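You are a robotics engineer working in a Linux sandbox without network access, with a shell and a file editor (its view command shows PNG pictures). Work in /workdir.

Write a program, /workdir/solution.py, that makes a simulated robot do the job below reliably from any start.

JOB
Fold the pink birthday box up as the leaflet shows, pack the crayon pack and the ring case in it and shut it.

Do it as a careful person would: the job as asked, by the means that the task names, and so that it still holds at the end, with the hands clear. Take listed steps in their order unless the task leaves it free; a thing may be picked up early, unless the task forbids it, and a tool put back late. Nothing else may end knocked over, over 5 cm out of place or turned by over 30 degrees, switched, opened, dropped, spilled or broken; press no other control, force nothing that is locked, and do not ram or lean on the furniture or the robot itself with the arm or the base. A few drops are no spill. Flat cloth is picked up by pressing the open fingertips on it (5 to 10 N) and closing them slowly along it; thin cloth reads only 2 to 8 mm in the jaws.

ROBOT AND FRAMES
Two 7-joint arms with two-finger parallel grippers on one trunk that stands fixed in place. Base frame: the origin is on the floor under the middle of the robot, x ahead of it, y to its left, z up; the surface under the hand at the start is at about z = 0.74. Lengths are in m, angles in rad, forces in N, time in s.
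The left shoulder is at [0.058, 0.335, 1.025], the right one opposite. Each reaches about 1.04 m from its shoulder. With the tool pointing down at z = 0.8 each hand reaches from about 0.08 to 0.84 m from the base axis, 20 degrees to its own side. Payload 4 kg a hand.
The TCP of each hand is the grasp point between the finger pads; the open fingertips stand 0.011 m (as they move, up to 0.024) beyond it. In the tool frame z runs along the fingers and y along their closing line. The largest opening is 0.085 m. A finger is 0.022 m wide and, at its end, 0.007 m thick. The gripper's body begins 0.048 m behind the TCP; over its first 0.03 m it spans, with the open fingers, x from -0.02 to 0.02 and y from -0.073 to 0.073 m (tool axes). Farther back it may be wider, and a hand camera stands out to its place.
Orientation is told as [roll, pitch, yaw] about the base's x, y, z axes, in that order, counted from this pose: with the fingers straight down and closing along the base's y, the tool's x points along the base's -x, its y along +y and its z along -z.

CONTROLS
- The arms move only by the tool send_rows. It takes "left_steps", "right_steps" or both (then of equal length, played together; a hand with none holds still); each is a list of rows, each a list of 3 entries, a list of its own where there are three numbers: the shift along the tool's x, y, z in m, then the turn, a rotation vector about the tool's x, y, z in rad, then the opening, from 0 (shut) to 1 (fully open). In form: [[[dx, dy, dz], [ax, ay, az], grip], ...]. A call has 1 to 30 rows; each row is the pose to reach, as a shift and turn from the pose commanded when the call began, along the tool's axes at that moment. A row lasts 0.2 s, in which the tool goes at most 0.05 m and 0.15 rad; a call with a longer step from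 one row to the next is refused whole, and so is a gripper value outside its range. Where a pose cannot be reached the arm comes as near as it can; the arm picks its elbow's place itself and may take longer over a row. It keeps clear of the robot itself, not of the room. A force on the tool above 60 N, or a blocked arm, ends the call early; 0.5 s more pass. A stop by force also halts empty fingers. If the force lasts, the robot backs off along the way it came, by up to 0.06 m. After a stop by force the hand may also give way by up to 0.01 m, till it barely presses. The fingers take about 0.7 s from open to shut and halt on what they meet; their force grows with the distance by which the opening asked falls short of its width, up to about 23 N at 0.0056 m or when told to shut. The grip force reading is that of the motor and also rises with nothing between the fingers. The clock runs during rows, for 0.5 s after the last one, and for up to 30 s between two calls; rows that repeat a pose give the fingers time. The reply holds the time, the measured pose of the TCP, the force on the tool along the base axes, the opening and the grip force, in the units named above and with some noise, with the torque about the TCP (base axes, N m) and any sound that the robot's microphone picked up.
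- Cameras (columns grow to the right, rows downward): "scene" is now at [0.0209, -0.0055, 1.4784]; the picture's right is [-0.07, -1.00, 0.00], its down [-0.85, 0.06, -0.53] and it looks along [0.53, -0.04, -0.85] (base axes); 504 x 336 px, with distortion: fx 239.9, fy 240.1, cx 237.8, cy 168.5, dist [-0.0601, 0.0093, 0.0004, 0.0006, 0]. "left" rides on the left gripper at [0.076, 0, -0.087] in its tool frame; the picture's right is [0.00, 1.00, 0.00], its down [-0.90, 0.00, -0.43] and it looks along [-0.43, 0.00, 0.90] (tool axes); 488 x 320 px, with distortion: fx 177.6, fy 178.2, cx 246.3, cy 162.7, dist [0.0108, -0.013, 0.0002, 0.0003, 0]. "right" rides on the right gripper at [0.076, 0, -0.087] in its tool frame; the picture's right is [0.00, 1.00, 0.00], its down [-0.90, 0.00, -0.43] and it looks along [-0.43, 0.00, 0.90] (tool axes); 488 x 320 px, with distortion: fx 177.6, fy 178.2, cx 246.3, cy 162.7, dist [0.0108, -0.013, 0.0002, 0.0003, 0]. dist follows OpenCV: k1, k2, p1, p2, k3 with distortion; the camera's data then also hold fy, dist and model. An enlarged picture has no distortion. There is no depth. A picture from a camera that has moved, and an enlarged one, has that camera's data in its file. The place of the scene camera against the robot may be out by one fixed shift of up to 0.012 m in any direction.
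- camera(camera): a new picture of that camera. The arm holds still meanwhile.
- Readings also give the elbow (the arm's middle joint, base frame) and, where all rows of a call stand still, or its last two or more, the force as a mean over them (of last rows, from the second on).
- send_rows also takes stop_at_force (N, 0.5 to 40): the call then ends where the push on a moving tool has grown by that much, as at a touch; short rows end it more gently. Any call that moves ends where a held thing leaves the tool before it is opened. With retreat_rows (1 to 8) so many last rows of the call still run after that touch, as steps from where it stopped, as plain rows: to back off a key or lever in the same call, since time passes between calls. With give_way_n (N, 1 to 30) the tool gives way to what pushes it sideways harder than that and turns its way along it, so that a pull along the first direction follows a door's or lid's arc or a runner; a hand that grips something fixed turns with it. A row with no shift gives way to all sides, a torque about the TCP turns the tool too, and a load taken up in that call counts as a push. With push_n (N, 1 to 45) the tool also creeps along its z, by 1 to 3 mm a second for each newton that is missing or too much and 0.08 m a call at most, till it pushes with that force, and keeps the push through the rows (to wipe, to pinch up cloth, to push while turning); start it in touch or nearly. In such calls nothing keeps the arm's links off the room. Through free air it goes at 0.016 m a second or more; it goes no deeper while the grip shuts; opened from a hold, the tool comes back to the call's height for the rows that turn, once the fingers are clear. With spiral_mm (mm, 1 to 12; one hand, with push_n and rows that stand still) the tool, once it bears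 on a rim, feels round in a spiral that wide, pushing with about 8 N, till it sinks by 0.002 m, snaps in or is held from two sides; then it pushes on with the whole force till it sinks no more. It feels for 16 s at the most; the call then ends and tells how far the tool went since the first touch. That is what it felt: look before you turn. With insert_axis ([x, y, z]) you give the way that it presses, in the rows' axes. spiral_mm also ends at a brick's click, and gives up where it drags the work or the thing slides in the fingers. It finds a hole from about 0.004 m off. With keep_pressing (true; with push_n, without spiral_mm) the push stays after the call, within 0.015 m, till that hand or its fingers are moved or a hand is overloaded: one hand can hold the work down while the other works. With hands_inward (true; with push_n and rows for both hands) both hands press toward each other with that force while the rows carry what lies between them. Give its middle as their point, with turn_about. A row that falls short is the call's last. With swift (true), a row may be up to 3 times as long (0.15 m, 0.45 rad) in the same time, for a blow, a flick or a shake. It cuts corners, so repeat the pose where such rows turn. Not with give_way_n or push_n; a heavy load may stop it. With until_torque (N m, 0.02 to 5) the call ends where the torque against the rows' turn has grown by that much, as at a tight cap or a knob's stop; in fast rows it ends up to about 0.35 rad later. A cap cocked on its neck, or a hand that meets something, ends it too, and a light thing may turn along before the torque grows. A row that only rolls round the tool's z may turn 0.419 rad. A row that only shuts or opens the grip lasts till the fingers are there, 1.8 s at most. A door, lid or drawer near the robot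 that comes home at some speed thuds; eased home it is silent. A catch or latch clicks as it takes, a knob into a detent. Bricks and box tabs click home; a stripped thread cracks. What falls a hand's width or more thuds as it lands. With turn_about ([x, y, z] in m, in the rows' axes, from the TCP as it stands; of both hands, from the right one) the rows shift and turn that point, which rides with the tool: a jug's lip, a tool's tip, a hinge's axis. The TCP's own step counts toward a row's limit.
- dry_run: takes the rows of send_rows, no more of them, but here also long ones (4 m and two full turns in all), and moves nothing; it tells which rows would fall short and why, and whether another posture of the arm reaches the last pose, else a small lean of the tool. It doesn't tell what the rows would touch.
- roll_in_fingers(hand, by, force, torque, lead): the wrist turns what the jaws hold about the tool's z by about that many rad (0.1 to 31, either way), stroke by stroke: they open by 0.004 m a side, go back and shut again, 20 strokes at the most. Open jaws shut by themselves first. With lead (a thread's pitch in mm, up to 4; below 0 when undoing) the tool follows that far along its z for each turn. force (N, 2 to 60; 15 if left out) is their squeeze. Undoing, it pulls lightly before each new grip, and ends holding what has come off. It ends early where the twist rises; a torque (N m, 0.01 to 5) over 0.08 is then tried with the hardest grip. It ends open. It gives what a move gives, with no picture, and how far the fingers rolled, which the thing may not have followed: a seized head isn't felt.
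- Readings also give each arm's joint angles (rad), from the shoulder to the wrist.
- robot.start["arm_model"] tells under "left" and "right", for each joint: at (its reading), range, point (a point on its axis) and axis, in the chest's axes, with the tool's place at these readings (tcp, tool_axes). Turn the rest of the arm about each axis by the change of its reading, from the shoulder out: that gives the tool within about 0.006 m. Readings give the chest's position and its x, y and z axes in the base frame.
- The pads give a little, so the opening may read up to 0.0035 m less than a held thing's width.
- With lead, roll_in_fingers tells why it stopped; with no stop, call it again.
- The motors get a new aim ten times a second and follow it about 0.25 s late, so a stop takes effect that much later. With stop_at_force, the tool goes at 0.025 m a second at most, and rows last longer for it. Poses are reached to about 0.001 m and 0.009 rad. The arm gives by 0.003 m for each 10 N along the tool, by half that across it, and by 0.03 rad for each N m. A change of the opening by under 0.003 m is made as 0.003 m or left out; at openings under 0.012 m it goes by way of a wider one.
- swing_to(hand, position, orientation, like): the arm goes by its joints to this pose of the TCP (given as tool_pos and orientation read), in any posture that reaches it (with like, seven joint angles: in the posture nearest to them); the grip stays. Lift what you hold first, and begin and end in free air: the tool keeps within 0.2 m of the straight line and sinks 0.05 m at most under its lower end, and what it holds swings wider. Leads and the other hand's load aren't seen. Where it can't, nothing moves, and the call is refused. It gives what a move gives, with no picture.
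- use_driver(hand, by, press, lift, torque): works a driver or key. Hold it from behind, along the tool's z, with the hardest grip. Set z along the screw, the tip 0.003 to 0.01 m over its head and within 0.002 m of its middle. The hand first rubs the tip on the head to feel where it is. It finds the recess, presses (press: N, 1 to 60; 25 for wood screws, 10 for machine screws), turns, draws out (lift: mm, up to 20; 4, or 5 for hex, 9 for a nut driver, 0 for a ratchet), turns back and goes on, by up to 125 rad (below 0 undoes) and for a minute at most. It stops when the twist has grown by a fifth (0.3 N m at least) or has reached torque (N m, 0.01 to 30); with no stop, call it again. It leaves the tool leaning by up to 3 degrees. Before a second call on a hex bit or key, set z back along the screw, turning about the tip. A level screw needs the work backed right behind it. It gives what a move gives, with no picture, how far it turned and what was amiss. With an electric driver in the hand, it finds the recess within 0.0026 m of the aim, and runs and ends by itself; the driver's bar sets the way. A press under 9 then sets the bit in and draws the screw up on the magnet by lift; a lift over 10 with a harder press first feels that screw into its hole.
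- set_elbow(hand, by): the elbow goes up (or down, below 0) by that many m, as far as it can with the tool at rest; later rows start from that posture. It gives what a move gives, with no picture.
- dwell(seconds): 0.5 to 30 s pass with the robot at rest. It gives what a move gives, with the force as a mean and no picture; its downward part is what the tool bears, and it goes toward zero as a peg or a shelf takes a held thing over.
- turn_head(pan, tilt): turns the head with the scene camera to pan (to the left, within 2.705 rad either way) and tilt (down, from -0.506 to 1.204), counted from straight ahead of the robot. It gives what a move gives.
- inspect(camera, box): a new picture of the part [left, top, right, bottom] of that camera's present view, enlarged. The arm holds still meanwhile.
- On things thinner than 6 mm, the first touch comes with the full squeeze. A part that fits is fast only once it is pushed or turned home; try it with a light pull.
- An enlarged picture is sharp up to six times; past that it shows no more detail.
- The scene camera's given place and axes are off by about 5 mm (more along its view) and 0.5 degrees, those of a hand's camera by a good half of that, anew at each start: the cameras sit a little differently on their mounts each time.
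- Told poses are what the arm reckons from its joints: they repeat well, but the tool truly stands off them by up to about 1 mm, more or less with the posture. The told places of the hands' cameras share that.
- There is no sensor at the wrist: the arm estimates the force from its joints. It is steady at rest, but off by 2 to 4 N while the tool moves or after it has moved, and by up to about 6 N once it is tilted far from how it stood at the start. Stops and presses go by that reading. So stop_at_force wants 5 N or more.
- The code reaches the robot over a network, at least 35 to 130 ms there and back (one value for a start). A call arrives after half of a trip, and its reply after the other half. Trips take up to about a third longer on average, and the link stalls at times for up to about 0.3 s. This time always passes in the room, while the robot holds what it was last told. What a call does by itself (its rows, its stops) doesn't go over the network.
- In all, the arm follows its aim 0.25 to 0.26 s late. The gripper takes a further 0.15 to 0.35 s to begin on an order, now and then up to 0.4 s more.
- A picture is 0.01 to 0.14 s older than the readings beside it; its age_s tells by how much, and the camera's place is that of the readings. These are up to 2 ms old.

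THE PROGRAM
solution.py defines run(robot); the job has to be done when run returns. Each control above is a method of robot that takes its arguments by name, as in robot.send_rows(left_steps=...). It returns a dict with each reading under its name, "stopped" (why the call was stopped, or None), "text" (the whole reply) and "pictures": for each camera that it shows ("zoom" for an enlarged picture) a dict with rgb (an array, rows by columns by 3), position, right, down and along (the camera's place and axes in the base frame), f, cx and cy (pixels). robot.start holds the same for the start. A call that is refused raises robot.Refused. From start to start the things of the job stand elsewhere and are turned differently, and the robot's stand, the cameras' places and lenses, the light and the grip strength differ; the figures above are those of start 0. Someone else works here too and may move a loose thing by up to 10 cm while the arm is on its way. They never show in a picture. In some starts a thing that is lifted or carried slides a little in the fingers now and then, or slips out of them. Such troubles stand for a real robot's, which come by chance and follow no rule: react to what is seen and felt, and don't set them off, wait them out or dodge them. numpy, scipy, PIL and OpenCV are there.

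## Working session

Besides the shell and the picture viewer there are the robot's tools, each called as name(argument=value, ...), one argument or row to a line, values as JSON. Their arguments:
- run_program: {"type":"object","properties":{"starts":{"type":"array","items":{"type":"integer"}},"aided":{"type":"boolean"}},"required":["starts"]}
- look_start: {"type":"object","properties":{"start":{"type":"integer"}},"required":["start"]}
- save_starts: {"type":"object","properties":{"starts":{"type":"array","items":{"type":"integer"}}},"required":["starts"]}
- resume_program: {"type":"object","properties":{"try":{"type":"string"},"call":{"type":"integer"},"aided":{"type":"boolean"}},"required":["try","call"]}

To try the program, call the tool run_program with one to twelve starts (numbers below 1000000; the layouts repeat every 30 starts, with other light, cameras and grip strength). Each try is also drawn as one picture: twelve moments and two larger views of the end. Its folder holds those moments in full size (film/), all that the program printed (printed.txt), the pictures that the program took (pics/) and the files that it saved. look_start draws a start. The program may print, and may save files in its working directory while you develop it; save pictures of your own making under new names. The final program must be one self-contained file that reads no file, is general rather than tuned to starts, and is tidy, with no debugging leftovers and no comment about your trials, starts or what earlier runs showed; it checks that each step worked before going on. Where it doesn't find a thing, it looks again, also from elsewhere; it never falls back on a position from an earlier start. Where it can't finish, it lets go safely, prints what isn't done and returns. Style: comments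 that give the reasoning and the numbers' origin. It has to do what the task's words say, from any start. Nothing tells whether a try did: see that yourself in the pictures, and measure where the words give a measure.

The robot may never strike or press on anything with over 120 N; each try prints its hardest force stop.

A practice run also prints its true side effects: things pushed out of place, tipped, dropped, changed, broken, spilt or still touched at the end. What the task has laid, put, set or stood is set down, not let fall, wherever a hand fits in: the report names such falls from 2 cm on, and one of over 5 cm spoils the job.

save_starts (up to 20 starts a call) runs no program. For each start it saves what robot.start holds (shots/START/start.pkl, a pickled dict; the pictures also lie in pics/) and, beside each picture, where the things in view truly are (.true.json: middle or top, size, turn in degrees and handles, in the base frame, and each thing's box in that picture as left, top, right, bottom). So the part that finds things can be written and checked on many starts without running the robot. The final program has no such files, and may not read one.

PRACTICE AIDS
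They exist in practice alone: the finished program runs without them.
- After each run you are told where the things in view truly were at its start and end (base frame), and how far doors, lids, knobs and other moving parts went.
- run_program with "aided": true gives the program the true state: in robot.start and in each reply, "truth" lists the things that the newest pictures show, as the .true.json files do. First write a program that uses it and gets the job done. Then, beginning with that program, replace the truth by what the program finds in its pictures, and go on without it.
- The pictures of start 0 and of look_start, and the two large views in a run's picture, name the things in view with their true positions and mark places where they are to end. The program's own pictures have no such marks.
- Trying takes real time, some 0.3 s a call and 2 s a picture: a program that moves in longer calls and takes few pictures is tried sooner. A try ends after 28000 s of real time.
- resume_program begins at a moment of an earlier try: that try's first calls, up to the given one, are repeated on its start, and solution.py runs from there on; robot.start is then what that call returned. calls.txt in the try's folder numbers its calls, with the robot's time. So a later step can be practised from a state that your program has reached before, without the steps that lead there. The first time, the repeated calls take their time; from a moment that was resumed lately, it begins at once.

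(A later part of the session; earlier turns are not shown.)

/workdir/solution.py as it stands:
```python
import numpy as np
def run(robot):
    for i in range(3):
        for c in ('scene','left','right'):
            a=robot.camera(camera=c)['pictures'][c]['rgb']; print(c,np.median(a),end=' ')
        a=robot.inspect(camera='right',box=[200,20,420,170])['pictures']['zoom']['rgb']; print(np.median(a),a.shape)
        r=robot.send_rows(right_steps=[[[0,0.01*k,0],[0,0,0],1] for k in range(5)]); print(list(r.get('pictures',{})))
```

```bash
cd /workdir; cat lib.py lib2.py; cat mk.sh
```

```text
import numpy as np, cv2, pickle
from scipy.spatial.transform import Rotation as Rot
np.set_printoptions(precision=1,suppress=True,linewidth=200)
R0=np.diag([-1.,1,-1])
rad=np.radians
def Rx(a): return Rot.from_rotvec([rad(a),0,0]).as_matrix()
def Ry(a): return Rot.from_rotvec([0,rad(a),0]).as_matrix()
def Rz(a): return Rot.from_rotvec([0,0,rad(a)]).as_matrix()
def V(*a): return np.array(a,float)
def ext(w):
    "fingertip beyond TCP (mm) at opening w (mm)"
    return 11+np.sqrt(57.5**2-(37-(85.2-w)/2)**2)-44
class Bot:
    "all in mm; poses (p,R,w) of the TCP in base frame"
    def __init__(s,robot):
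        s.r=robot; s.last=robot.start; s.cmd={}; s.T={}; s.n=0
        for h in ('left','right'):
            p,R=s.meas(h); s.cmd[h]=(p,R,min(85.,s.last[h+'_width']*1000))
        s.take(robot.start)
    def take(s,rep):
        if 'left_tool_pos' in rep: s.last=rep
        for t in rep.get('truth',[]) or []: s.T[t['name'].replace('pink birthday box','').strip() or 'box']=dict(t,n=s.n)
        return rep
    def call(s,name,**k):
        s.n+=1
        return s.take(getattr(s.r,name)(**k))
    def meas(s,h):
        return V(*s.last[h+'_tool_pos'])*1000, Rot.from_euler('xyz',s.last[h+'_orientation']).as_matrix()@R0
    def force(s,h): return V(*s.last[h+'_contact_force'])
    def sync(s,h):
        p,R=s.meas(h); s.cmd[h]=(p,R,s.cmd[h][2])
    def rows(s,h,path):
        p0,Rc,_=s.cmd[h]
        return [[list(Rc.T@(p-p0)/1000),list(Rot.from_matrix(Rc.T@R).as_rotvec()),float(np.clip(w/85,0,1))] for p,R,w in path]
    def play(s,left=None,right=None,**k):
        import re
        P={h:list(p) for h,p in (('left',left),('right',right)) if p}
        tries=0
        while True:
            n=max(len(p) for p in P.values())
            if n==0: return rep
            for p in P.values(): p+= [p[-1]]*(n-len(p))
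            rep=s.call('send_rows',**{h+'_steps':s.rows(h,p[:30]) for h,p in P.items()},**k)
            if rep['stopped']:
                print('STOP',s.n,rep['stopped'][:90])
                for h in ('left','right'):
                    if h not in P: P[h]=[s.cmd[h]]*n
                    s.sync(h)
                tries+=1
                if 'held thing' not in rep['stopped'] or tries>12:
                    if 'stop_at_force' in k: return rep
                    raise RuntimeError(rep['stopped'])
                i=int(re.search(r'row (\d+)',rep['stopped']).group(1))-1
                lead={h:s.line(s.cmd[h],P[h][i],8) for h in P}; m=max(len(x) for x in lead.values())
                P={h:lead[h]+[lead[h][-1]]*(m-len(lead[h]))+P[h][i+1:] for h in P}
            else:
                short=[k+': '+str(v) for k,v in rep.items() if 'approached' in k]
                if short: raise RuntimeError(short)
                for h,p in P.items(): s.cmd[h]=p[:30][-1]
                P={h:p[30:] for h,p in P.items()}
    def line(s,a,b,step=40,turn=0.13):
        rv=Rot.from_matrix(a[1].T@b[1]).as_rotvec()
        n=int(max(1,np.ceil(np.linalg.norm(b[0]-a[0])/step),np.ceil(np.linalg.norm(rv)/turn)))
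        return [(a[0]+(b[0]-a[0])*t,a[1]@Rot.from_rotvec(rv*t).as_matrix(),a[2]+(b[2]-a[2])*t) for t in np.arange(1,n+1)/n]
    def path(s,h,poses,step=40,turn=0.13):
        out=[];a=s.cmd[h]
        for b in poses:
            out+=s.line(a,b,step,turn); a=b
        return out
    def go(s,left=None,right=None,step=40,turn=0.13,**k):
        return s.play(left and s.path('left',left,step,turn),right and s.path('right',right,step,turn),**k)
    def look(s,cam='scene',box=None):
        rep=s.call('camera',camera=cam) if box is None else s.call('inspect',camera=cam,box=[float(b) for b in box])
        return list(rep['pictures'].values())[0]
    def frame(s):
        T=s.T; b=T['box']
        d=V(0,0,0)
        for n in ['side','front ear','back ear','lid wing']:
            if 'left '+n in T and 'right '+n in T and T['left '+n]['n']==b['n']==T['right '+n]['n'] and n=='side':
                d+=V(*T['right '+n]['pivot'])-T['left '+n]['pivot']
        a=np.degrees(np.arctan2(d[1],d[0])) if d.any() else b['yaw']
        a=b['yaw']+np.clip((a-b['yaw']+180)%360-180,-.5,.5)
        s.o=V(b['centre'][0]*1000,b['centre'][1]*1000,740); s.B=Rz(a); s.yaw=a
    def W(s,p): return s.o+s.B@V(*p)
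    def tip(s,p,R,w,off=(0,0,0)):
        "pose with the point off (tool frame, from the middle of the fingertips) at p, both in the box frame"
        Rw=s.B@R
        return (s.W(p)-Rw@(V(*off)+V(0,0,ext(w))),Rw,w)
    def where(s,h,off=(0,0,0)):
        p,R=s.meas(h); w=s.last[h+'_width']*1000
        return s.B.T@(p+R@(V(*off)+V(0,0,ext(w)))-s.o)
    def angles(s):
        return {k:t['now'] for k,t in s.T.items() if 'now' in t and t['n']==s.n and abs(t['now'])>0.4}
    def show(s,tag=''):
        print(s.n,tag,'t=%.0f'%s.last['t'],*['%s tip %s F %s w %.1f'%(h[0],s.where(h),s.B.T@s.force(h),s.last[h+'_width']*1000) for h in ('left','right')],s.angles())
def ori(yaw=0,lean=0,toward=0):
    """box-frame orientation; yaw 0: camera side (tool x) toward the box's front (-Y), closing along X.
    lean: the wrist is moved by that many degrees toward the direction `toward` (deg, 0=+X, 90=+Y)"""
    ax=V(-np.sin(rad(toward)),np.cos(rad(toward)),0)
    return Rot.from_rotvec(ax*rad(lean)).as_matrix()@Rz(yaw+90)@R0
def project(pic,P):
    d=np.atleast_2d(P)-V(*pic['position'])*1000
    z=d@pic['along']; x=d@pic['right']/z; y=d@pic['down']/z
    if pic.get('dist') is not None:
        k1,k2,p1,p2,k3=pic['dist']; r2=x*x+y*y; f=1+k1*r2+k2*r2*r2+k3*r2**3
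        x,y=x*f+2*p1*x*y+p2*(r2+2*x*x),y*f+p1*(r2+2*y*y)+2*p2*x*y
    return np.stack([x*pic['f']+pic['cx'],y*pic.get('fy',pic['f'])+pic['cy']],-1)
HANDS=('left','right'); SG={'left':-1,'right':1}; OTHER={'left':'right','right':'left'}
def rot(P):
    return Rot.from_rotvec(rad(V(-P[5],P[4],0))).as_matrix()@Rz(P[3])@R0
def tcp(P):
    R=rot(P); return (P[:3]-R[:,2]*ext(P[6]),R,P[6])
class Bot2(Bot):
    "P = [tip x,y,z, yaw, lean x, lean y, opening] in the base frame"
    def home(s,h,q=None):
        P=V(430,-SG[h]*230,915,-SG[h]*180,0,0,s.cmd[h][2])
        p,R,w=tcp(P)
        s.call('swing_to',hand=h,position=list(p/1000),orientation=list(Rot.from_matrix(R@R0.T).as_euler('xyz')),like=[-0.43,0.66,-0.95,1.64,0.62,1.1,-0.8])
        if not hasattr(s,'P'): s.P={}
        s.P[h]=P; s.cmd[h]=(p,R,w)
    def pose(s,h,p,turn=180,lean=(0,0),w=0,finger=None,low=False):
        """p in the box frame; turn: 180 closing along X, 270 closing along Y w/ camera outside; finger: direction (X,Y) of the finger whose inner tip edge is at p"""
        l=s.B[:2,:2]@V(*lean)
        P=V(*s.W(p),s.yaw+90-SG[h]*turn,l[0],l[1],w); R=rot(P)
        if finger is not None:
            P[:3]-=R[:,1]*np.sign(R[:,1]@(s.B@V(*finger,0)))*w/2
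        if low: P[2]+=abs(R[2,0])*10+abs(R[2,1])*(w/2+7)
        return P
    def seg(s,a,b,step,turn):
        n=int(max(1,np.ceil(np.linalg.norm(tcp(a)[0]-tcp(b)[0])/step*1.05),np.ceil(np.linalg.norm(b[:3]-a[:3])/step),np.ceil(np.linalg.norm(b[3:6]-a[3:6])/turn),np.ceil(abs(b[6]-a[6])/20)))
        return [a+(b-a)*t for t in np.arange(1,n+1)/n]
    def mv(s,paths,step=35,turn=7.5,**k):
        rows={}
        for h,L in paths.items():
            a=s.P[h]; rows[h]=[]
            for b in L:
                rows[h]+=[tcp(P) for P in s.seg(a,b,step,turn)]; a=b
            s.P[h]=a
        rep=s.play(**rows,**k)
        s.save()
        for kk,v in rep.items():
            if kk not in KNOWN and 'stopped' not in kk and 'allow a turn' not in kk and 'mean' not in kk: print('  !',s.n,kk,v)
        return rep
    def save(s):
        if not hasattr(s,'log'): s.log={}
        sc={k:v for k,v in s.sc.items() if k!='rgb'} if hasattr(s,'sc') else None
        s.log[s.n]=(dict(s.P),dict(s.cmd),s.o,s.yaw,sc); pickle.dump(s.log,open('state.pkl','wb'))
    def err(s,h):
        p,R=s.meas(h); w=s.last[h+'_width']*1000
        return s.B.T@(p+R[:,2]*ext(w)-s.P[h][:3])
    def sh(s,tag='',q=False):
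        A={k:t['now'] for k,t in s.T.items() if 'now' in t and t['n']==s.n}
        print(s.n,tag,*['%s e%s F%s'%(h[0],s.err(h),s.B.T@s.force(h)) for h in HANDS],' '.join('%s=%.0f'%(''.join(x[0] for x in k.split()),v) for k,v in sorted(A.items()) if abs(v-s.seen.get(k,0))>1.5),*([np.round(s.last[h+'_joint angles'],1) for h in HANDS] if q else []))
        s.seen.update({k:v for k,v in A.items() if abs(v-s.seen.get(k,0))>1.5})
    seen={}
    def snap(s,c=(0,30,20),half=190):
        pic=s.sc
        u,v=project(pic,s.W(c))[0]; k=half*pic['f']/850
        return s.look('scene',[u-k*1.2,v-k*.8,u+k*1.2,v+k*.8])
    def up(s,h,z=120):
        P=s.P[h].copy(); P[2]=max(P[2],740+z); return P
    def letgo(s,h):
        P=s.P[h].copy(); P[6]+=4; return [P,dz(P,4),dz(P,100)]
KNOWN={'stopped','text','t','chest position','chest axes','head pan, tilt','truth','pictures'}|{h+'_'+k for h in HANDS for k in('tool_pos','orientation','contact_force','torque','width','gripper_force','joint angles','elbow')}
def dz(P,z): P=P.copy(); P[2]+=z; return P
def drag(b,to,yaw):
    h='right'; b.frame()
    P=b.pose(h,[0,40,3],180,w=84)
    b.mv({h:[dz(P,80),dz(P,10)]}); b.mv({h:[dz(P,-10)]},step=5); b.sh('press')
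    Q=P.copy(); Q[:2]=V(*to)+(Rz(yaw)@V(0,40,0))[:2]; Q[3]+=yaw-b.yaw
    b.mv({h:[dz(Q,-10)]},step=8,turn=3); b.sh('dragged',1)
    b.mv({h:[dz(Q,100)]}); b.home(h)
    b.sc=b.look('scene'); b.frame(); print('box',b.o,b.yaw)
def park(b,h,turn=180,w=30): return b.pose(h,[SG[h]*140,0,110],turn,w=w)
def hold(b,h,p,w=50,lean=20,depth=10,back=0):
    P=b.pose(h,[p[0],p[1],3],270,(SG[h]*lean,back),w,low=True)
    return [dz(P,90),dz(P,10)],[dz(P,-depth)]
def resume(robot,run,n):
    b=Bot2(robot); b.n=n
    b.P,b.cmd,b.o,b.yaw,b.sc=pickle.load(open('/workdir/runs/%s/state.pkl'%run,'rb'))[n]; b.B=Rz(b.yaw)
    return b
def fold_flap(b,h,hinge,out,length,end,turn,holdpose,bite=6.0,wait=4,lean1=20,back_to=75,inset=11):
    out=V(*out); o=OTHER[h]
    def at(a,r,lean,w,n=0.,z0=0.):
        a=rad(a); d=r*np.cos(a)+n*np.sin(a); z=z0+r*np.sin(a)+n*(1-np.cos(a))
        return b.pose(h,[*(V(*hinge)+out*d),z],turn,out*lean,w,finger=out)
    A=at(0,length+7,3.5,85,z0=-1.2)
    if holdpose:
        b.mv({o:holdpose[0],h:[dz(A,90),dz(A,12)]}); b.mv({o:holdpose[1],h:[A,A]},step=7)
    else:
        b.mv({h:[dz(A,90),dz(A,12),dz(A,6),A,A]})
    b.mv({h:[at(0,length-bite,3.5,85,z0=-1.2)]},step=5); b.sh('bite')
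    L=[at(a,length-bite,3.5,85) for a in (2,5,9,14,20,27,35,43)]
    b.mv({h:L},step=8); b.sh('lift')
    L=[at(a,np.interp(a,[43,90],[length-bite,length-inset]),np.interp(a,[60,130],[3.5,lean1]),np.interp(a,[65,100],[85,30]),np.interp(a,[45,90],[0,1.5])) for a in list(np.arange(52,end,9))+[end]]
    b.mv({h:L+[L[-1]]*int(wait*5)},step=12); b.sh('bent')
    back=[at(a,length-inset,lean1,30,1.5) for a in np.arange(end-20,back_to+5,-20)]+[at(back_to,length-inset+2,lean1,30,1.5)]
    b.mv({h:back+[dz(back[-1],30)]},step=20); b.sh('rel')
def fold_side(b,h):
    s=SG[h]
    fold_flap(b,h,[s*81.5,0],[s,0],51.3,158,180,hold(b,OTHER[h],[-s*35,0]))
def fold_ear(b,h,e,end=160,fine=False):
    s=SG[h]; L=[]
    def at(a,r=38,gap=0):
        a=rad(a); d=V(-s*np.sin(a),e*np.cos(a)); n=V(s*np.cos(a),e*np.sin(a))
        k=1.5+gap+max(11*abs(n[1])+7*abs(n[0]),7.5*abs(n[1])+13*abs(n[0]))
        return b.pose(h,[*(V(s*82.5,e*63.2)+d*r+n*k),17],180,(0,0),0)
    b.mv({h:[b.up(h,70),dz(at(0,gap=35),53),at(0,gap=35)]})
    if fine:
        for a in range(0,end,20):
            b.mv({h:[at(a-10),at(a)] if a else [at(a)]},step=10); b.sh(a); print('    ',b.T['box']['centre'],b.T['box']['yaw'])
    b.mv({h:[at(a) for a in ([] if fine else list(range(0,end,12)))+[end]*15]},step=12); b.sh('ear')
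    b.mv({h:[at(a) for a in range(end-20,85,-20)]+[at(78),dz(at(78),53)]},step=20); b.sh('rel')
def free(b,*hs):
    for h in hs or HANDS:
        p,R=b.meas(h)
        if np.linalg.norm(p-b.cmd[h][0])>1.5:
            print('resync',h,p-b.cmd[h][0]); b.cmd[h]=(p,b.cmd[h][1],b.cmd[h][2])
def square(b):
    at=lambda h,x,z: b.pose(h,[SG[h]*x,0,z],270,(SG[h]*4,0),0)
    b.mv({h:[b.up(h,100),at(h,122,100),at(h,122,38)] for h in HANDS})
    b.mv({h:[at(h,93,38)]*6 for h in HANDS},step=8); b.sh('squeezed')
    b.mv({h:[at(h,110,38),at(h,115,100)] for h in HANDS},step=15); b.sh('square')
#!/bin/bash
cat lib.py "$@" > solution.py
```

```bash
cd /workdir; cat front.py lid.py
```

```text
def chain(t1,t2,r,n=0.,share=.5):
    "Y,z of the point at r along the inner wall and n off its outer face side"
    d=lambda a:V(-np.cos(rad(a)),np.sin(rad(a)))
    a=t1+t2
    return V(-66.5,1.5)+51.1*d(t1)+6.8*d(t1+t2*share)+r*d(a)+n*V(-np.sin(rad(a)),-np.cos(rad(a)))
def front1(b,h='right',X=6):
    o=OTHER[h]; out=V(0,-1); hp=hold(b,o,[SG[o]*0,44],w=0,lean=20,depth=14,back=12)
    def yz(y,z,w=85,lean=3.5): return b.pose(h,[X,y,z],270,out*lean,w,finger=out)
    def at(t1,t2,r,w=85,n=1.5,lean=3.5,z0=0,share=.5):
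        y,z=chain(t1,t2,r,n,share)
        return yz(y,z+z0,w,lean)
    A=at(0,0,48.6+7,z0=-1.2)
    b.mv({o:hp[0],h:[dz(A,90),dz(A,12)]}); b.mv({o:hp[1],h:[A,A]},step=7)
    b.mv({h:[at(0,0,42.6,z0=-1.2)]},step=5); b.sh('bite')
    b.mv({h:[at(0,a,42.6) for a in (2,5,9,14,20,27,35,43)]+[yz(-147,35),yz(-137,37),yz(-126,36)]},step=8); b.sh('up')
    b.mv({h:[yz(-126,26,w,0) for w in np.linspace(85,8,14)]+[yz(-123.5,26,0,0)]*4},step=8); b.sh('pinch'); print(b.last[h+'_width'])
    b.mv({h:[at(a,90-a,20,0,0,0,share=.2) for a in range(10,91,10)]+[yz(-63,79,0,0)]},step=10); b.sh('raised')
    b.call('dwell',seconds=3); b.sh('held')
    P=b.P[h].copy(); P[6]=12
    b.mv({h:[P]*3+[at(90,5,24,w,lean=0,share=.2) for w in (20,28,36,44)]+[at(90,20,30,44,lean=0,share=.2)]},step=10); b.sh('open')
    for t in (45,65,85,100,115):
        r=b.mv({h:[at(90,u,30,44,lean=0,share=.2) for u in (t-8,t)]},step=8); b.sh(t)
        if b.force(h)[2]>25: break
    b.call('dwell',seconds=3); b.sh('held')
    b.snap()
    b.mv({h:[at(*t,30,44,lean=0,share=.2) for t in ((90,90),(80,70),(60,60),(40,50))]},step=15); b.sh('rel')
def front2(b,h='right',X=6):
    def two(L,w,lean):
        return b.pose(h,[X,*L],270,(0,-lean),w,finger=(0,1))
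    def outer(p,w,lean):
        return two(V(*p)-7*V(np.cos(rad(lean)),np.sin(rad(lean))),w,lean)
    w=36; l=20
    b.mv({h:[b.up(h,115),outer((-125,115),w,l),outer((-125,72),w,l)]}); b.sh('behind',1)
    for t in ((50,65,26),(70,70,26),(85,80,26),(90,90,30)):
        b.mv({h:[outer(chain(*t,1.5,.2),w,l)]},step=10); b.sh(t)
    b.snap()
    for tot,w,l in ((180,32,15),(195,32,12),(210,31,8),(225,28,4),(240,22,0),(255,16,0),(268,10,0),(270,0,0)):
        L=chain(90,tot-90,26,1.5)
        if w==0: L=V(-63.1,L[1])
        r=b.mv({h:[two(L,w,l)]*3},step=10); b.sh(tot); print('   w',b.last[h+'_width'],[v for k,v in r.items() if 'sound' in k])
        if b.force(h)[2]>35: break
    b.snap()
    P=b.P[h].copy(); P[6]=25
    b.mv({h:[P]*3+[dz(P,80)]},step=15); b.sh('rel'); b.snap()
def fold_flap(b,h,hinge,out,length,end,turn,holdpose,bite=6.0,wait=4,lean1=20,back_to=75,inset=11):
    out=V(*out); o=OTHER[h]
    def dzp(d,z,lean=3.5,w=85): return b.pose(h,[*(V(*hinge)+out*d),z],turn,out*lean,w,finger=out)
    def at(a,r,lean=3.5,w=85,n=0.,z0=0.):
        a=rad(a); return dzp(r*np.cos(a)+n*np.sin(a),z0+r*np.sin(a)+n*(1-np.cos(a)),lean,w)
    A=at(0,length+7,z0=-1.2)
    b.mv({o:holdpose[0],h:[dz(A,90),dz(A,12)]}); b.mv({o:holdpose[1],h:[A,A]},step=7)
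    b.mv({h:[at(0,length-bite,z0=-1.2)]},step=5); b.sh('bite')
    b.mv({h:[at(a,length-bite) for a in (2,5,9,14,20,27,35,42,42)]},step=8); b.sh('lift')
    b.mv({h:[at(30,length+2),at(15,length+7),dzp(length+7,3)]},step=12); b.sh('off')
    L=[dzp(length*np.cos(rad(a))+1.5*np.sin(rad(a))-np.interp(a,[30,75],[4,0]),max(3,length*np.sin(rad(a))+1.5-inset),3.5,np.interp(a,[65,100],[85,30])) for a in range(18,82,9)]
    b.mv({h:L},step=8); b.sh('up')
    L=[at(a,length-inset,np.interp(a,[80,130],[3.5,lean1]),np.interp(a,[65,100],[85,30]),1.5) for a in list(np.arange(90,end,9))+[end]]
    b.mv({h:L+[L[-1]]*int(wait*5)},step=12); b.sh('bent')
    back=[at(a,length-inset,lean1,30,1.5) for a in np.arange(end-20,back_to+5,-20)]+[at(back_to,length-inset+2,lean1,30,1.5)]
    b.mv({h:back+[dz(back[-1],30)]},step=20); b.sh('rel')
def lidpt(tb,tl,r,n=1.5):
    d=lambda a:V(np.cos(rad(a)),np.sin(rad(a)))
    return V(66.5,1.5)+51.2*d(tb)+r*d(tb+tl)+n*d(tb+tl-90)
def lid1(b,h='right',X=20):
    o=OTHER[h]; out=V(0,1)
    yz=lambda p,lean=3.5,w=85: b.pose(h,[X,*p],270,out*lean,w,finger=out)
    T=lambda z: b.pose(o,[SG[o]*68,-65,z],270,(SG[o]*30,0),0,low=True)
    A=yz((250,-1.2))
    b.mv({o:[b.up(o,130),T(130),T(66)],h:[b.up(h,100),dz(A,90),dz(A,12)]}); b.mv({o:[T(47)],h:[A,A]},step=7); b.sh('hold',1)
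    b.mv({h:[yz((236,-1.2))]},step=5); b.sh('bite')
    b.mv({h:[yz(lidpt(0,a,118,1)) for a in (1,3,6,10,15,20,25,30,35,40,46,46,46,46)]},step=10); b.sh('lift')
    b.mv({h:[yz(lidpt(0,35,124)),yz(lidpt(0,20,130)),yz(lidpt(0,10,133)),yz((251,3),12)]},step=15); b.sh('off')
    b.snap((0,100,40))
    for tb,tl in ((0,8),(3,14),(10,17),(20,20),(30,24),(40,28),(50,32),(60,35),(70,38),(80,42),(87,48),(88,55),(88,62)):
        a=tb+tl; lean=12
        if a<90-lean: p=lidpt(tb,tl,124.3)-15*V(np.sin(rad(lean)),np.cos(rad(lean)))-V(np.interp(a,[30,75],[4,0]),0)
        else: p=lidpt(tb,tl,109.3)
        b.mv({h:[yz(p,lean,np.interp(a,[95,130],[85,30]))]},step=12); b.sh((tb,tl))
    b.snap((0,30,60))
    b.mv({o:[T(70),b.pose(o,[SG[o]*150,-65,100],270,(SG[o]*20,0),0)]}); b.sh('unheld')
    for tb,tl in ((88,68),(88,74),(88,80),(89,85),(90,90),(90,94)):
        b.mv({h:[yz(lidpt(tb,tl,109.3),12,30)]},step=6); b.sh((tb,tl))
    b.call('dwell',seconds=3)
    b.mv({h:[dz(b.P[h],15)]},step=5); b.sh('rel')
    b.mv({h:[dz(b.P[h],100),b.pose(h,[SG[h]*160,0,170],270,w=30)]}); b.call('dwell',seconds=5); b.snap((0,30,40),130); b.sh('end')
def lid2(b,h='right',X=10):
    o=OTHER[h]; s=SG[h]
    T=lambda z: b.pose(o,[SG[o]*70,-65,z],270,(SG[o]*30,0),0,low=True)
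    def wing(a,w,t=20): return b.pose(h,[s*77,*lidpt(a,0,75,-t)],180,(0,15-a),w)
    b.mv({o:[b.up(o,130),T(130),T(66)],h:[b.up(h,110),dz(wing(0,36),90),wing(0,36,55)]}); b.mv({o:[T(47)],h:[wing(0,36)]},step=9); b.sh('hold',1)
    b.mv({h:[wing(0,0)]*4}); b.sh('pinch'); print(b.last[h+'_width'])
    b.mv({h:[wing(a,0) for a in range(3,64,6)]+[wing(63,0)]*10},step=15); b.sh('raised',1)
    b.mv({h:[wing(a,0) for a in (56,48,40,34)]+[wing(34,36)]*4+[wing(34,36,70)]},step=15); b.sh('rel')
def lid3(b,h='right',X=25):
    o=OTHER[h]; s=SG[h]
    T=lambda z: b.pose(o,[SG[o]*70,-65,z],270,(SG[o]*30,0),0,low=True)
    def at(p,lean):
        l=rad(lean); return b.pose(h,[X,*(V(*p)+11*V(np.cos(l),-np.sin(l)))],180,(s*np.interp(p[0],[50,150],[0,20]),lean),0)
    for tb,tl,r,lean in ((38,12,0,14),(46,19,94,16),(55,25,75,20),(64,28,50,25),(76,29,35,25),(88,32,32,20),(90,45,50,10),(90,60,72,0),(90,68,82,0),(90,75,90,0),(90,82,96,0),(90,90,100,0),(90,93,100,0)):
        p=lidpt(tb,tl,r) if r else lidpt(tb,tl,124.3)-30*V(np.sin(rad(lean)),np.cos(rad(lean)))
        b.mv({h:[at(p,lean)]},step=10); b.sh((tb,tl,r))
        if np.linalg.norm(b.force(h))>22: break
        if tl==60:
            b.mv({o:[T(70),b.pose(o,[SG[o]*150,-45,100],270,(SG[o]*10,0),0)]}); b.sh('unheld'); b.snap((0,30,60))
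    b.call('dwell',seconds=3)
    b.mv({h:[dz(b.P[h],15)]},step=5); b.sh('rel')
    b.mv({h:[dz(b.P[h],120),b.pose(h,[SG[h]*160,0,190],180,w=0)]}); b.call('dwell',seconds=5); b.snap((0,30,40),130); b.sh('end')
def boxpose(b):
    t=b.T['box']; print('      box',b.B.T@(V(*t['centre'])*1000-b.o),t['yaw']-round(b.yaw),t.get('tilt'))
def lid4(b,h='right',X=-15):
    o=OTHER[h]; s=SG[h]
    def T(z,y=-69): return b.pose(o,[SG[o]*15,y,z],270,(SG[o]*27,-14),0,low=True)
    def at(p,lean,X=X):
        l=rad(lean); return b.pose(h,[X,*(V(*p)+11*V(np.cos(l),-np.sin(l)))],180,(s*np.interp(p[0],[0,50,150],[15,5,20]),lean),0)
    b.mv({o:[dz(b.P[o],25),T(70)]}); b.mv({o:[T(45)]},step=6); b.sh('hold',1); boxpose(b)
    for tb,tl,r,lean,X in ((38,12,0,14,25),(46,19,94,16,25),(55,25,75,20,15),(64,28,50,25,0),(76,29,35,25,-12),(90,20,32,22,-12),(90,35,36,15,-12),(90,50,50,10,-12),(90,60,60,8,-12),(90,68,65,8,-12),(90,75,68,8,-12),(90,82,70,8,-12),(90,90,70,8,-12),(90,94,70,8,-12)):
        p=lidpt(tb,tl,r) if r else lidpt(tb,tl,124.3)-30*V(np.sin(rad(lean)),np.cos(rad(lean)))
        P=at(p,lean,X)
        if tl>=60: P[2]+=2
        b.mv({h:[P]},step=10); b.sh((tb,tl,r)); boxpose(b)
        if np.linalg.norm(b.force(h))>22: break
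        if tl==68:
            b.snap((0,0,60),130)
            b.mv({o:[T(62,-80),b.pose(o,[SG[o]*150,-45,100],270,(SG[o]*10,0),0)]}); b.sh('unheld'); b.snap((0,0,60),130)
    b.call('dwell',seconds=3)
    b.mv({h:[dz(b.P[h],15)]},step=5); b.sh('rel')
    b.mv({h:[dz(b.P[h],120),b.pose(h,[SG[h]*160,0,190],180,w=0)]}); b.call('dwell',seconds=5); b.snap((0,30,40),130); b.sh('end'); boxpose(b)
def near(a,to,period): return to+(a-to+period/2)%period-period/2
def pack(b,h,name,at,turn,width,period,tipz):
    t=b.T[name]; Q=b.pose(h,[*at,tipz+3],turn,w=0)
    P=V(t['centre'][0]*1000,t['centre'][1]*1000,740+tipz,near(t['yaw'],Q[3],period),0,0,82)
    b.mv({h:[b.up(h,120),dz(P,110),P]}); 
    P[6]=Q[6]=width-6
    d=ext(P[6])-ext(width)
    b.mv({h:[dz(P,-d)]*5}); b.sh('grip',1); print(b.last[h+'_width'],b.last[h+'_gripper_force'])
    b.mv({h:[dz(P,68),dz(Q,65),dz(Q,10)]},step=25); b.mv({h:[dz(Q,-d-0.5)]},step=4); b.sh('down',1)
    Q[6]=width+9
    b.mv({h:[Q]*4+[dz(Q,100),b.pose(h,[SG[h]*160,0,130],turn,w=0)]}); b.snap()
    print(name,b.B.T@(V(*b.T[name]['centre'])*1000-b.o),b.T[name]['yaw']-b.yaw)
def shift(b,h,to,yaw):
    P=b.pose(h,[0,-63,34],270,w=34)
    b.mv({h:[b.up(h,130),dz(P,100),P]}); P[6]=0; b.mv({h:[P]*5}); b.sh('pinch',1)
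    b.o=V(*to,740); b.yaw=yaw; b.B=Rz(yaw)
    Q=b.pose(h,[0,-63,34],270,w=0)
    b.mv({h:[Q]},step=12,turn=4); b.sh('moved',1); Q[6]=40; b.mv({h:[Q]*4+[dz(Q,100),b.pose(h,[SG[h]*160,0,130],270,w=0)]}); b.snap(); boxpose(b)
def lid5(b,h='right',X=-50):
    o=OTHER[h]; s=SG[h]
    T=lambda z: b.pose(o,[SG[o]*70,-65,z],270,(SG[o]*30,0),0,low=True)
    def wing(a,w,t=20): return b.pose(h,[s*77,*lidpt(a,0,75,-t)],180,(0,15-a),w)
    b.mv({o:[b.up(o,130),T(130),T(66)],h:[b.up(h,110),dz(wing(0,36),90),wing(0,36,55)]}); b.mv({o:[T(46)],h:[wing(0,36)]},step=9); b.sh('hold',1)
    b.mv({h:[wing(0,0)]*4}); b.sh('pinch'); print(b.last[h+'_width'])
    b.mv({h:[wing(a,0) for a in range(3,64,6)]+[wing(63,0)]*10},step=15); b.sh('raised',1)
    b.mv({h:[wing(a,0) for a in (56,48,40,34)]+[wing(34,36)]*4+[wing(34,36,70)]},step=15); b.sh('rel')
    def at(p,lean,X=X,side=15):
        l=rad(lean); return b.pose(h,[s*X,*(V(*p)+11*V(np.cos(l),-np.sin(l)))],180,(s*side,lean),0)
    b.mv({h:[at((190,160),0,40),at((245,140),10,0),at((238,45),18,0)]}); b.sh('behind',1)
    for tb,tl,r,lean,x in ((30,3,0,20,0),(43,5,0,22,0),(55,7,94,25,-15),(64,10,75,25,-30),(73,10,50,25,X),(83,10,35,25,X),(90,15,32,25,X),(90,30,32,22,X),(90,45,32,18,X),(90,60,32,15,X)):
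        p=lidpt(tb,tl,r) if r else lidpt(tb,tl,124.3)-30*V(np.sin(rad(lean)),np.cos(rad(lean)))
        b.mv({h:[at(p,lean,x,15 if tb<80 else 8)]},step=10); b.sh((tb,tl,r)); boxpose(b)
        if np.linalg.norm(b.force(h))>22: return
def lid6(b,h='right',X=-50):
    o=OTHER[h]; s=SG[h]
    T=lambda z: b.pose(o,[SG[o]*70,-65,z],270,(SG[o]*30,0),0,low=True)
    def K(tl,lean=15):
        l=rad(lean); p=lidpt(90,tl,32)
        if tl+lean>90: return b.pose(h,[s*X,p[0],p[1]+11*np.sin(l)+1],180,(s*8,lean),0)
        return b.pose(h,[s*X,*(V(*p)+11*V(np.cos(l),-np.sin(l)))],180,(s*8,lean),0)
    G=lambda y,z,x=35: b.pose(o,[-s*x,y-7.5,z+4],270,(-s*25,-20),0)
    b.mv({o:[T(62),G(-110,75,75),G(-105,125,60),G(-70,125)]},step=15); b.sh('unheld',1); boxpose(b); b.look(o)
    for y,z in ((-68,105),(-62,92),(-55,80),(-52,68)):
        b.mv({o:[G(y,z)]},step=6); b.sh((y,z)); boxpose(b)
    b.look(o)
    for tl in (65,70,75,80):
        b.mv({h:[K(tl,12)],o:[G(-52,62)]},step=3); b.sh(tl); boxpose(b)
    b.look(o)
    b.mv({o:[G(-80,70),b.pose(o,[SG[o]*150,-45,100],270,(SG[o]*10,0),0)]},step=15); b.sh('away'); boxpose(b)
    P=b.pose(h,[s*X,35,54],180,(0,0),0)
    for z in (3,0,-4,-8):
        b.mv({h:[dz(P,z)]},step=3); b.sh(z)
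    b.call('dwell',seconds=3)
    b.mv({h:[dz(b.P[h],20)]},step=5); b.sh('rel')
    b.mv({h:[dz(b.P[h],120),b.pose(h,[SG[h]*160,0,190],180,w=0)]}); b.call('dwell',seconds=10); b.snap((0,30,40),130); b.sh('end'); boxpose(b)
def lid7(b,h='right',X=-50,rest=56,tl0=62):
    o=OTHER[h]; s=SG[h]
    T=lambda z: b.pose(o,[SG[o]*70,-65,z],270,(SG[o]*30,0),0,low=True)
    def K(tl,r=7,press=0):
        p=lidpt(90,tl,r); return b.pose(h,[s*X,p[0],p[1]-press],180,(0,90-tl),0)
    b.mv({h:[K(tl0,20,-1),K(tl0,8,0)]},step=5); b.sh('slid'); boxpose(b)
    b.mv({h:[K(tl0,8,12)]},step=4); b.sh('pressed',1); boxpose(b)
    G=lambda y,z,x=30: b.pose(o,[-s*x,y-11,z],180,(-s*0,0),0)
    def ft(tl,f): return lidpt(90,tl,122.8,0)+42.5*V(np.cos(rad(90+tl+f)),np.sin(rad(90+tl+f)))
    y,z=ft(tl0,rest)
    b.mv({o:[T(62),b.pose(o,[-s*75,-120,80],270,(-s*20,0),0),G(y-20,z-10)]},step=15); b.sh('unheld',1); boxpose(b)
    for f in list(range(rest,100,8))+[101]:
        y,z=ft(tl0,f)
        b.mv({o:[G(y-1.5,max(z-10,58))]},step=6); b.sh(f); boxpose(b)
    b.snap((0,0,60),130)
    for tl in (66,70,74,78):
        b.mv({h:[K(tl,8,15)],o:[G(-56,58)]},step=3,turn=2); b.sh(tl); boxpose(b)
    b.snap((0,0,60),130)
    b.mv({o:[G(-80,62),G(-80,110)]},step=15); b.sh('away'); boxpose(b)
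    P=b.pose(o,[-s*30,-35,54],180,(-s*15,-15),0,low=True)
    b.mv({o:[dz(P,55),dz(P,25)],h:[K(78,8,-10),K(60,-20,-40)]},step=8); b.sh('over')
    for z in (15,8,3,0,-3):
        b.mv({o:[dz(P,z)]},step=3); b.sh(z)
    b.call('dwell',seconds=3)
    b.mv({o:[dz(b.P[o],20)]},step=5); b.sh('rel')
    b.mv({k:[dz(b.P[k],60),b.pose(k,[SG[k]*170,40,150],180,w=0)] for k in HANDS}); b.call('dwell',seconds=10); b.snap((0,30,40),130); b.sh('end'); boxpose(b)
```

```bash
cd /workdir; ls runs | tail -50; cat kin.py; cat t1.py t2.py; cat top2.py; cat post.py
```

```text
003_start13
004_start26
005_start26
006_start26
007_start26
008_start26
009_start26
010_start26
011_start26
012_start21
013_start21
014_start21
015_start21
016_start21
017_start21
018_start21
019_start21
020_start21
021_start21
022_start21
023_start21
024_start21
025_start21
026_start21
027_start21
028_start21
029_start21
030_start21
031_start21
032_start21
033_start21
034_start21
035_start21
036_start21
037_start21
038_start1
038_start2
038_start3
038_start4
038_start5
038_start6
039_start1
from lib import *
S0=pickle.load(open('shots/0/start.pkl','rb'))
AM=S0['arm_model']; CH=V(0,0,1024.8)
def fk(h,q):
    m=AM[h]; R=np.eye(3); t=np.zeros(3); pts=[];axs=[]
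    for a,p,q0,qi in zip(m['axis'],m['point'],m['at'],q):
        a=V(*a);a/=np.linalg.norm(a);p=V(*p)*1000+CH
        pts.append(R@p+t); axs.append(R@a)
        Ri=Rot.from_rotvec(a*(qi-q0)).as_matrix()
        t=t+R@(p-Ri@p); R=R@Ri
    return R@(V(*m['tcp'])*1000+CH)+t, R@np.array(m['tool_axes']).T, np.array(pts), np.array(axs)
def ik(h,p,R,q,n=60):
    q=np.array(q,float)
    for i in range(n):
        pp,RR,pts,axs=fk(h,q)
        e=np.r_[(p-pp)/1000,Rot.from_matrix(R@RR.T).as_rotvec()*.3]
        if np.abs(e).max()<1e-5: break
        J=np.vstack([np.cross(axs,pp-pts).T/1000,axs.T*.3])
        e*=min(1,.05/np.abs(e).max())
        q+=J.T@np.linalg.solve(J@J.T+1e-5*np.eye(6),e)
    return q,np.abs(e).max()
if __name__=='__main__':
    np.set_printoptions(precision=2)
    Q={h:np.array([pickle.load(open(f'shots/{s}/start.pkl','rb'))[h+'_joint angles'] for s in range(30)]) for h in('left','right')}
    P={h:np.array([pickle.load(open(f'shots/{s}/start.pkl','rb'))[h+'_tool_pos'] for s in range(30)]) for h in('left','right')}
    for h in Q: print(h,Q[h].min(0),Q[h].max(0),P[h].min(0),P[h].max(0))
    C=np.array([pickle.load(open(f'shots/{s}/start.pkl','rb'))['chest position'] for s in range(30)]);print(C.min(0),C.max(0))
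    C=np.array([pickle.load(open(f'shots/{s}/start.pkl','rb'))['head pan, tilt'] for s in range(30)]);print(C.min(0),C.max(0))
    C=np.array([pickle.load(open(f'shots/{s}/start.pkl','rb'))['pictures']['scene']['f'] for s in range(30)]);print(C.min(0),C.max(0))
    C=np.array([pickle.load(open(f'shots/{s}/start.pkl','rb'))['pictures']['scene']['position'] for s in range(30)]);print(C.min(0),C.max(0))
    C=np.array([pickle.load(open(f'shots/{s}/start.pkl','rb'))['pictures']['left']['f'] for s in range(30)]);print(C.min(0),C.max(0))
    print({pickle.load(open(f'shots/{s}/start.pkl','rb'))['pictures'][c]['rgb'].shape for s in range(30) for c in ('left','scene')})
    np.set_printoptions(precision=3)
    for s in range(0,30,3):
        d=pickle.load(open(f'shots/{s}/start.pkl','rb')); R=Rot.from_euler('xyz',d['left_orientation']).as_matrix()@R0; pic=d['pictures']['left']
        print(R.T@(pic['position']-d['left_tool_pos']),R.T@pic['along'],pic.get('model'),pic.get('dist'),d['pictures']['scene'].get('model'))
    print(fk('left',[0.136, 1.063, -0.806, 1.4, 0.822, 1.031, 2.131])[0])
exec(open('src/p1_geom.py').read()+open('src/p2_vision.py').read())
import pickle,json,time,sys
from PIL import Image
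np.set_printoptions(precision=1,suppress=True,linewidth=200)
def draw(view,state,k=2,present=PANELS):
    im=cv2.resize(view.rgb,None,fx=k,fy=k,interpolation=cv2.INTER_CUBIC)
    c,px,n=expected_edges(view,state,present,present)
    for p,d in zip((px+.5)*k-.5,n): cv2.line(im,tuple(np.round(p).astype(int).tolist()),tuple(np.round(p+d*3).astype(int).tolist()),(0,0,255),1)
    return im
POSE={'x':30,'y':30,'yaw':10}
if __name__=='__main__':
  for s in range(90):
    d=pickle.load(open(f'shots/{s}/start.pkl','rb')); t=time.time()
    T={t['name']:t for t in json.load(open(f'shots/{s}/pics/000_scene.true.json'))['things']}['pink birthday box']
    v=View(d['pictures']['scene'],'scene')
    st=dict(x=500,y=0,yaw=-90,**{c:0. for c in CREASES})
    st=locate_box(v,st,range(-270,90,4)); t1=time.time()-t
    st,sh=fit_box([v],st,POSE,(12,8,5,3,3))
    e=vec(st['x']-T['centre'][0]*1000,st['y']-T['centre'][1]*1000,nearest(st['yaw']-T['yaw'],0))
    print(s,e,np.round(sh[0]*100),end=' | ' if s%4<3 else '\n')
  print(t1,time.time()-t)
from t1 import *
ims=[];E=[]
for s in range(int(sys.argv[1]),int(sys.argv[2])):
    d=pickle.load(open(f'shots/{s}/start.pkl','rb')); t=time.time()
    TT={t['name']:t for t in json.load(open(f'shots/{s}/pics/000_scene.true.json'))['things']}; T=TT['pink birthday box']
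    V=[View(d['pictures'][c],c) for c in ('scene','left','right')]; v=V[0]
    st=dict(x=500,y=0,yaw=-90,**{c:0. for c in CREASES})
    st=locate_box(v,st,range(-270,90,4)); st,sh=fit_box([v],st,POSE,(12,8,5,3,3))
    st2=calibrate(V+[View(d['pictures'][c],c) for c in ('left','right')],st)
    if st2 is None: print(s,'no calibration')
    else: st=st2
    e=vec(st['x']-T['centre'][0]*1000,st['y']-T['centre'][1]*1000,nearest(st['yaw']-T['yaw'],0))
    cov=panel_corners(st); row=list(e)
    for n in SIZES:
        f=find_thing(v,n,st)
        if f is None or n not in TT: print(s,n,f,n in TT); row+=[np.nan]*4; continue
        row+=[*(f[0][:2]-vec(*TT[n]['centre'][:2])*1000),nearest(f[0][2]-TT[n]['yaw'],0,180 if n[0]=='c' else 90),f[1]]; cov.append(thing_corners(n,f[0]))
    E.append(row)
    if np.abs(np.array(row)[[0,1,3,4,7,8]]).max()>7: print(s,np.array(row))
    m=table_map(v,st,map_of(cov)); im=v.from_above(v.rgb.astype(np.float32),st); im[m]=im[m]*.7+vec(0,70,0); ims.append(im[::-1,::-1].astype(np.uint8)[30:260])
print(np.nanpercentile(np.abs(E),[50,90,100],axis=0),time.time()-t)
Image.fromarray(np.vstack([np.hstack(ims[i:i+6]) for i in range(0,30,6)])).save('v/m.png')
from rect import *
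W=Image.new('RGB',(6*330,5*270))
for s in range(30):
    pic=load(f'shots/{s}/pics/000_scene')
    im=rectify(pic,V(0,0,740),-90,-550,550,100,1000,z=0,s=0.3,grid=False)
    for x in range(200,1000,200): cv2.line(im,(0,int((1000-x)*.3)),(330,int((1000-x)*.3)),(0,0,255),1)
    for y in (-400,-200,0,200,400): cv2.line(im,(165+int(y*.3),0),(165+int(y*.3),270),(0,0,255),1)
    cv2.putText(im,str(s),(3,15),0,.6,(255,255,0),2)
    W.paste(Image.fromarray(im),((s%6)*330,(s//6)*270))
W.save('v/top.png')
for s in range(30):
    T={t['name']:t for t in json.load(open(f'shots/{s}/pics/000_scene.true.json'))['things']}
    b=T['pink birthday box']; o=V(*b['centre'])*1000; B=Rz(b['yaw'])
    out='%2d box %4.0f %4.0f d=%3.0f'%(s,o[0],o[1],-90-b['yaw'])
    for n in ('crayon pack','ring case'):
        if n in T:
            c=V(*T[n]['centre'])*1000; l=B.T@(c-o); out+=' | %s (%4.0f %4.0f) loc (%4.0f %4.0f) %4.0f'%(n[0],c[0],c[1],l[0],l[1],(T[n]['yaw']-b['yaw']+90)%180-90)
        else: out+=' | none'
    print(out)
from kin import *
np.set_printoptions(precision=3)
for h,s in(('left',1),('right',-1)):
    q=AM[h]['at']
    if h=='right': q=qL*V(1,1,1,1,1,1,1)
    p0,Rr,_,_=fk(h,q)
    for t in np.linspace(0,1,20):
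        q,e=ik(h,p0+(V(430,s*230,930)-p0)*t,Rz(s*180*t if h=='left' else 180)@R0,q)
    if h=='left':
        qL=q.copy()
    print(h,q,e,fk(h,q)[2][3])
```

```bash
cd /workdir; for r in 02[2-9] 03[0-7]; do :; done; for d in runs/02[0-9]* runs/03[0-7]*; do echo "== $d"; ls $d | tr '\n' ' '; echo; done | head -60; cat runs/026*/printed.txt | cut -c1-200
```

```text
== runs/020_start21
calls.txt film film.png pics printed.txt solution.py state.pkl 
== runs/021_start21
calls.txt film film.png pics printed.txt solution.py state.pkl 
== runs/022_start21
calls.txt film film.png pics printed.txt solution.py state.pkl 
== runs/023_start21
calls.txt film film.png pics printed.txt solution.py state.pkl 
== runs/024_start21
calls.txt film film.png pics printed.txt solution.py state.pkl 
== runs/025_start21
calls.txt film film.png pics printed.txt solution.py state.pkl 
== runs/026_start21
calls.txt film film.png pics printed.txt solution.py state.pkl 
== runs/027_start21
calls.txt film film.png pics printed.txt solution.py state.pkl 
== runs/028_start21
calls.txt film film.png pics printed.txt solution.py state.pkl 
== runs/029_start21
calls.txt film film.png pics printed.txt solution.py state.pkl 
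== runs/030_start21
calls.txt film film.png pics printed.txt solution.py state.pkl 
== runs/031_start21
calls.txt film film.png pics printed.txt solution.py state.pkl 
== runs/032_start21
calls.txt film film.png pics printed.txt solution.py state.pkl 
== runs/033_start21
calls.txt film film.png pics printed.txt solution.py state.pkl 
== runs/034_start21
calls.txt film film.png pics printed.txt solution.py state.pkl 
== runs/035_start21
calls.txt film film.png pics printed.txt solution.py state.pkl 
== runs/036_start21
calls.txt film film.png pics printed.txt solution.py state.pkl 
== runs/037_start21
calls.txt film film.png pics printed.txt solution.py state.pkl 
[447.  15. 740.] -79.03480331486207
79 press l e[ 0.5  0.7 11.2] F[-3.6 -3.9 33.7] r e[-0.3  0.7  1.5] F[1.4 1.5 4.7] fw=90 iw=120 lbe=89 lfe=90 ls=88 rbe=91 rfe=90 rs=88 wt=59
33.7
80 (6, 0) l e[0.6 1.7 9.6] F[-3.3 -2.3 28.6] r e[ 0.1  1.1 -0.4] F[1.2 2.3 1.7] fw=90 iw=102 lbe=89 lfe=90 ls=89 rbe=91 rfe=90 rs=89 wt=78
0.0096 10.1
  ! 81 heard click, click
81 (9.3, 0) l e[0.7 2.  9.1] F[-2.  -2.3 26.9] r e[ 0.1  0.9 -0.6] F[0.9 1.9 0.3] fw=90 iw=100 lbe=89 lfe=90 ls=89 rbe=91 rfe=90 rs=89 wt=80
0.0096 2.9
82 off l e[ 0.3  0.3 -0.7] F[-0.5 -0.5  0.7] r e[-0.   0.9  1.5] F[0.4 1.4 6.8] fw=90 iw=101 lbe=89 lfe=90 ls=89 rbe=91 rfe=90 rs=89 wt=80
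83 pulled l e[ 0.2  0.3 -0.1] F[-0.1 -1.1  0.3] r e[-0.5  2.7  1.7] F[0.6 3.8 6.8] fw=90 iw=101 lbe=89 lfe=90 ls=89 rbe=91 rfe=90 rs=89 wt=80 [ 0.4  0.4 -0.1  1.9  0.1  0.8 -2.3] [ 0.9  0.6 -0.1  2.1 
[340.  -6. 740.] -79.5
88 bite l e[0.4 0.4 9.3] F[-5.1 -5.1 20.7] r e[5.4 0.3 1. ] F[6.2 0.1 3.6] iw=101 lbe=89 lfe=90 ls=89 rbe=91 rfe=90 rs=89
89 lift l e[0.4 0.4 9.3] F[-5.2 -5.  20.6] r e[ 6.6  0.4 -0.4] F[7.8 0.6 1.5] iw=101 lbe=89 lfe=90 ls=89 rbe=91 rfe=90 rlw=36 rs=89
91 bent l e[0.5 0.5 9.3] F[-5.  -4.8 20.4] r e[-0.6  0.3  1.4] F[ 0.5 -1.5  4.7] iw=101 lbe=89 lfe=90 ls=89 rbe=91 rfe=90 rlw=170 rs=89
92 rel l e[0.5 0.6 9.3] F[-4.9 -4.8 20.4] r e[0.3 0.8 0.4] F[ 0.4 -0.1 -0.2] iw=101 lbe=89 lfe=90 ls=89 rbe=91 rlw=99 rs=89 wt=78
[340.  -6. 740.] -79.5
96 bite l e[-4.7 -0.1  0.4] F[-7.3 -2.4  6.3] r e[0.  0.6 9.5] F[ 3.3 -6.1 17.7] iw=101 lbe=89 ls=89 rbe=91 rfe=90 rlw=99 rs=89 wt=78
97 lift l e[-6.8  0.6 -1.6] F[-9.1 -0.3  2.4] r e[0.2 0.9 9.4] F[ 3.5 -5.9 17.4] iw=101 lbe=89 lfe=90 llw=34 ls=89 rbe=91 rfe=90 rlw=99 rs=89
99 bent l e[ 0.9 -0.2  0.9] F[ 0.2 -0.3  5. ] r e[0.2 1.  9.4] F[ 3.3 -5.6 17.3] iw=101 lbe=89 lfe=90 llw=171 ls=89 rbe=91 rfe=90 rlw=99 rs=89
100 rel l e[-0.1 -0.4 -0.8] F[-0.1 -1.5 -0.1] r e[0.2 1.1 9.4] F[ 3.2 -5.6 17.4] iw=101 lbe=89 llw=100 ls=89 rbe=91 rfe=90 rlw=99 rs=89 wt=78
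[341.  -6. 740.] -79.72666935837071
104 bite l e[1.3 0.  9.6] F[-3.4 -6.  20.8] r e[1.7 5.1 1.6] F[ 0.4  9.5 -0.6] iw=101 lbe=89 lfe=90 llw=100 ls=89 rbe=91 rlw=99 rs=89 wt=78
105 lift l e[ 1.5 -0.1  9.6] F[-2.8 -5.9 20.7] r e[2.4 4.  2.2] F[0.7 6.8 0.7] iw=101 lbe=89 lfe=90 llw=100 ls=89 lf=41 rbe=91 rlw=99 rs=89 wt=78
107 bent l e[1.5 0.1 9.6] F[-2.5 -5.5 20.5] r e[-0.1  0.6  1.5] F[-0.  -1.2  3.6] iw=101 lbe=89 lfe=90 llw=100 ls=89 lf=24 rbe=91 rlw=99 rs=89 wt=78
108 rel l e[1.5 0.1 9.6] F[-2.5 -5.5 20.4] r e[-0.3  0.3  0.8] F[ 0.4 -0.7 -1.3] iw=101 lbe=89 lfe=90 llw=100 ls=89 lf=24 rbe=91 rlw=99 rs=89 wt=78
[339.  -4. 740.] -80.47997813422586
110  l e[ 0.4  0.6 -0.7] F[ 0.1 -1.3  1.8] r e[ 0.1  0.7 -1.2] F[-0.9 -0.6 -0.5] iw=101 lbe=89 lfe=90 llw=100 ls=89 rbe=91 rfe=90 rlw=99 rs=89 wt=78 [ 0.3  0.4 -0.2  1.9  0.1  0.9 -2.3] [ 0.4  0.5 -0.
```

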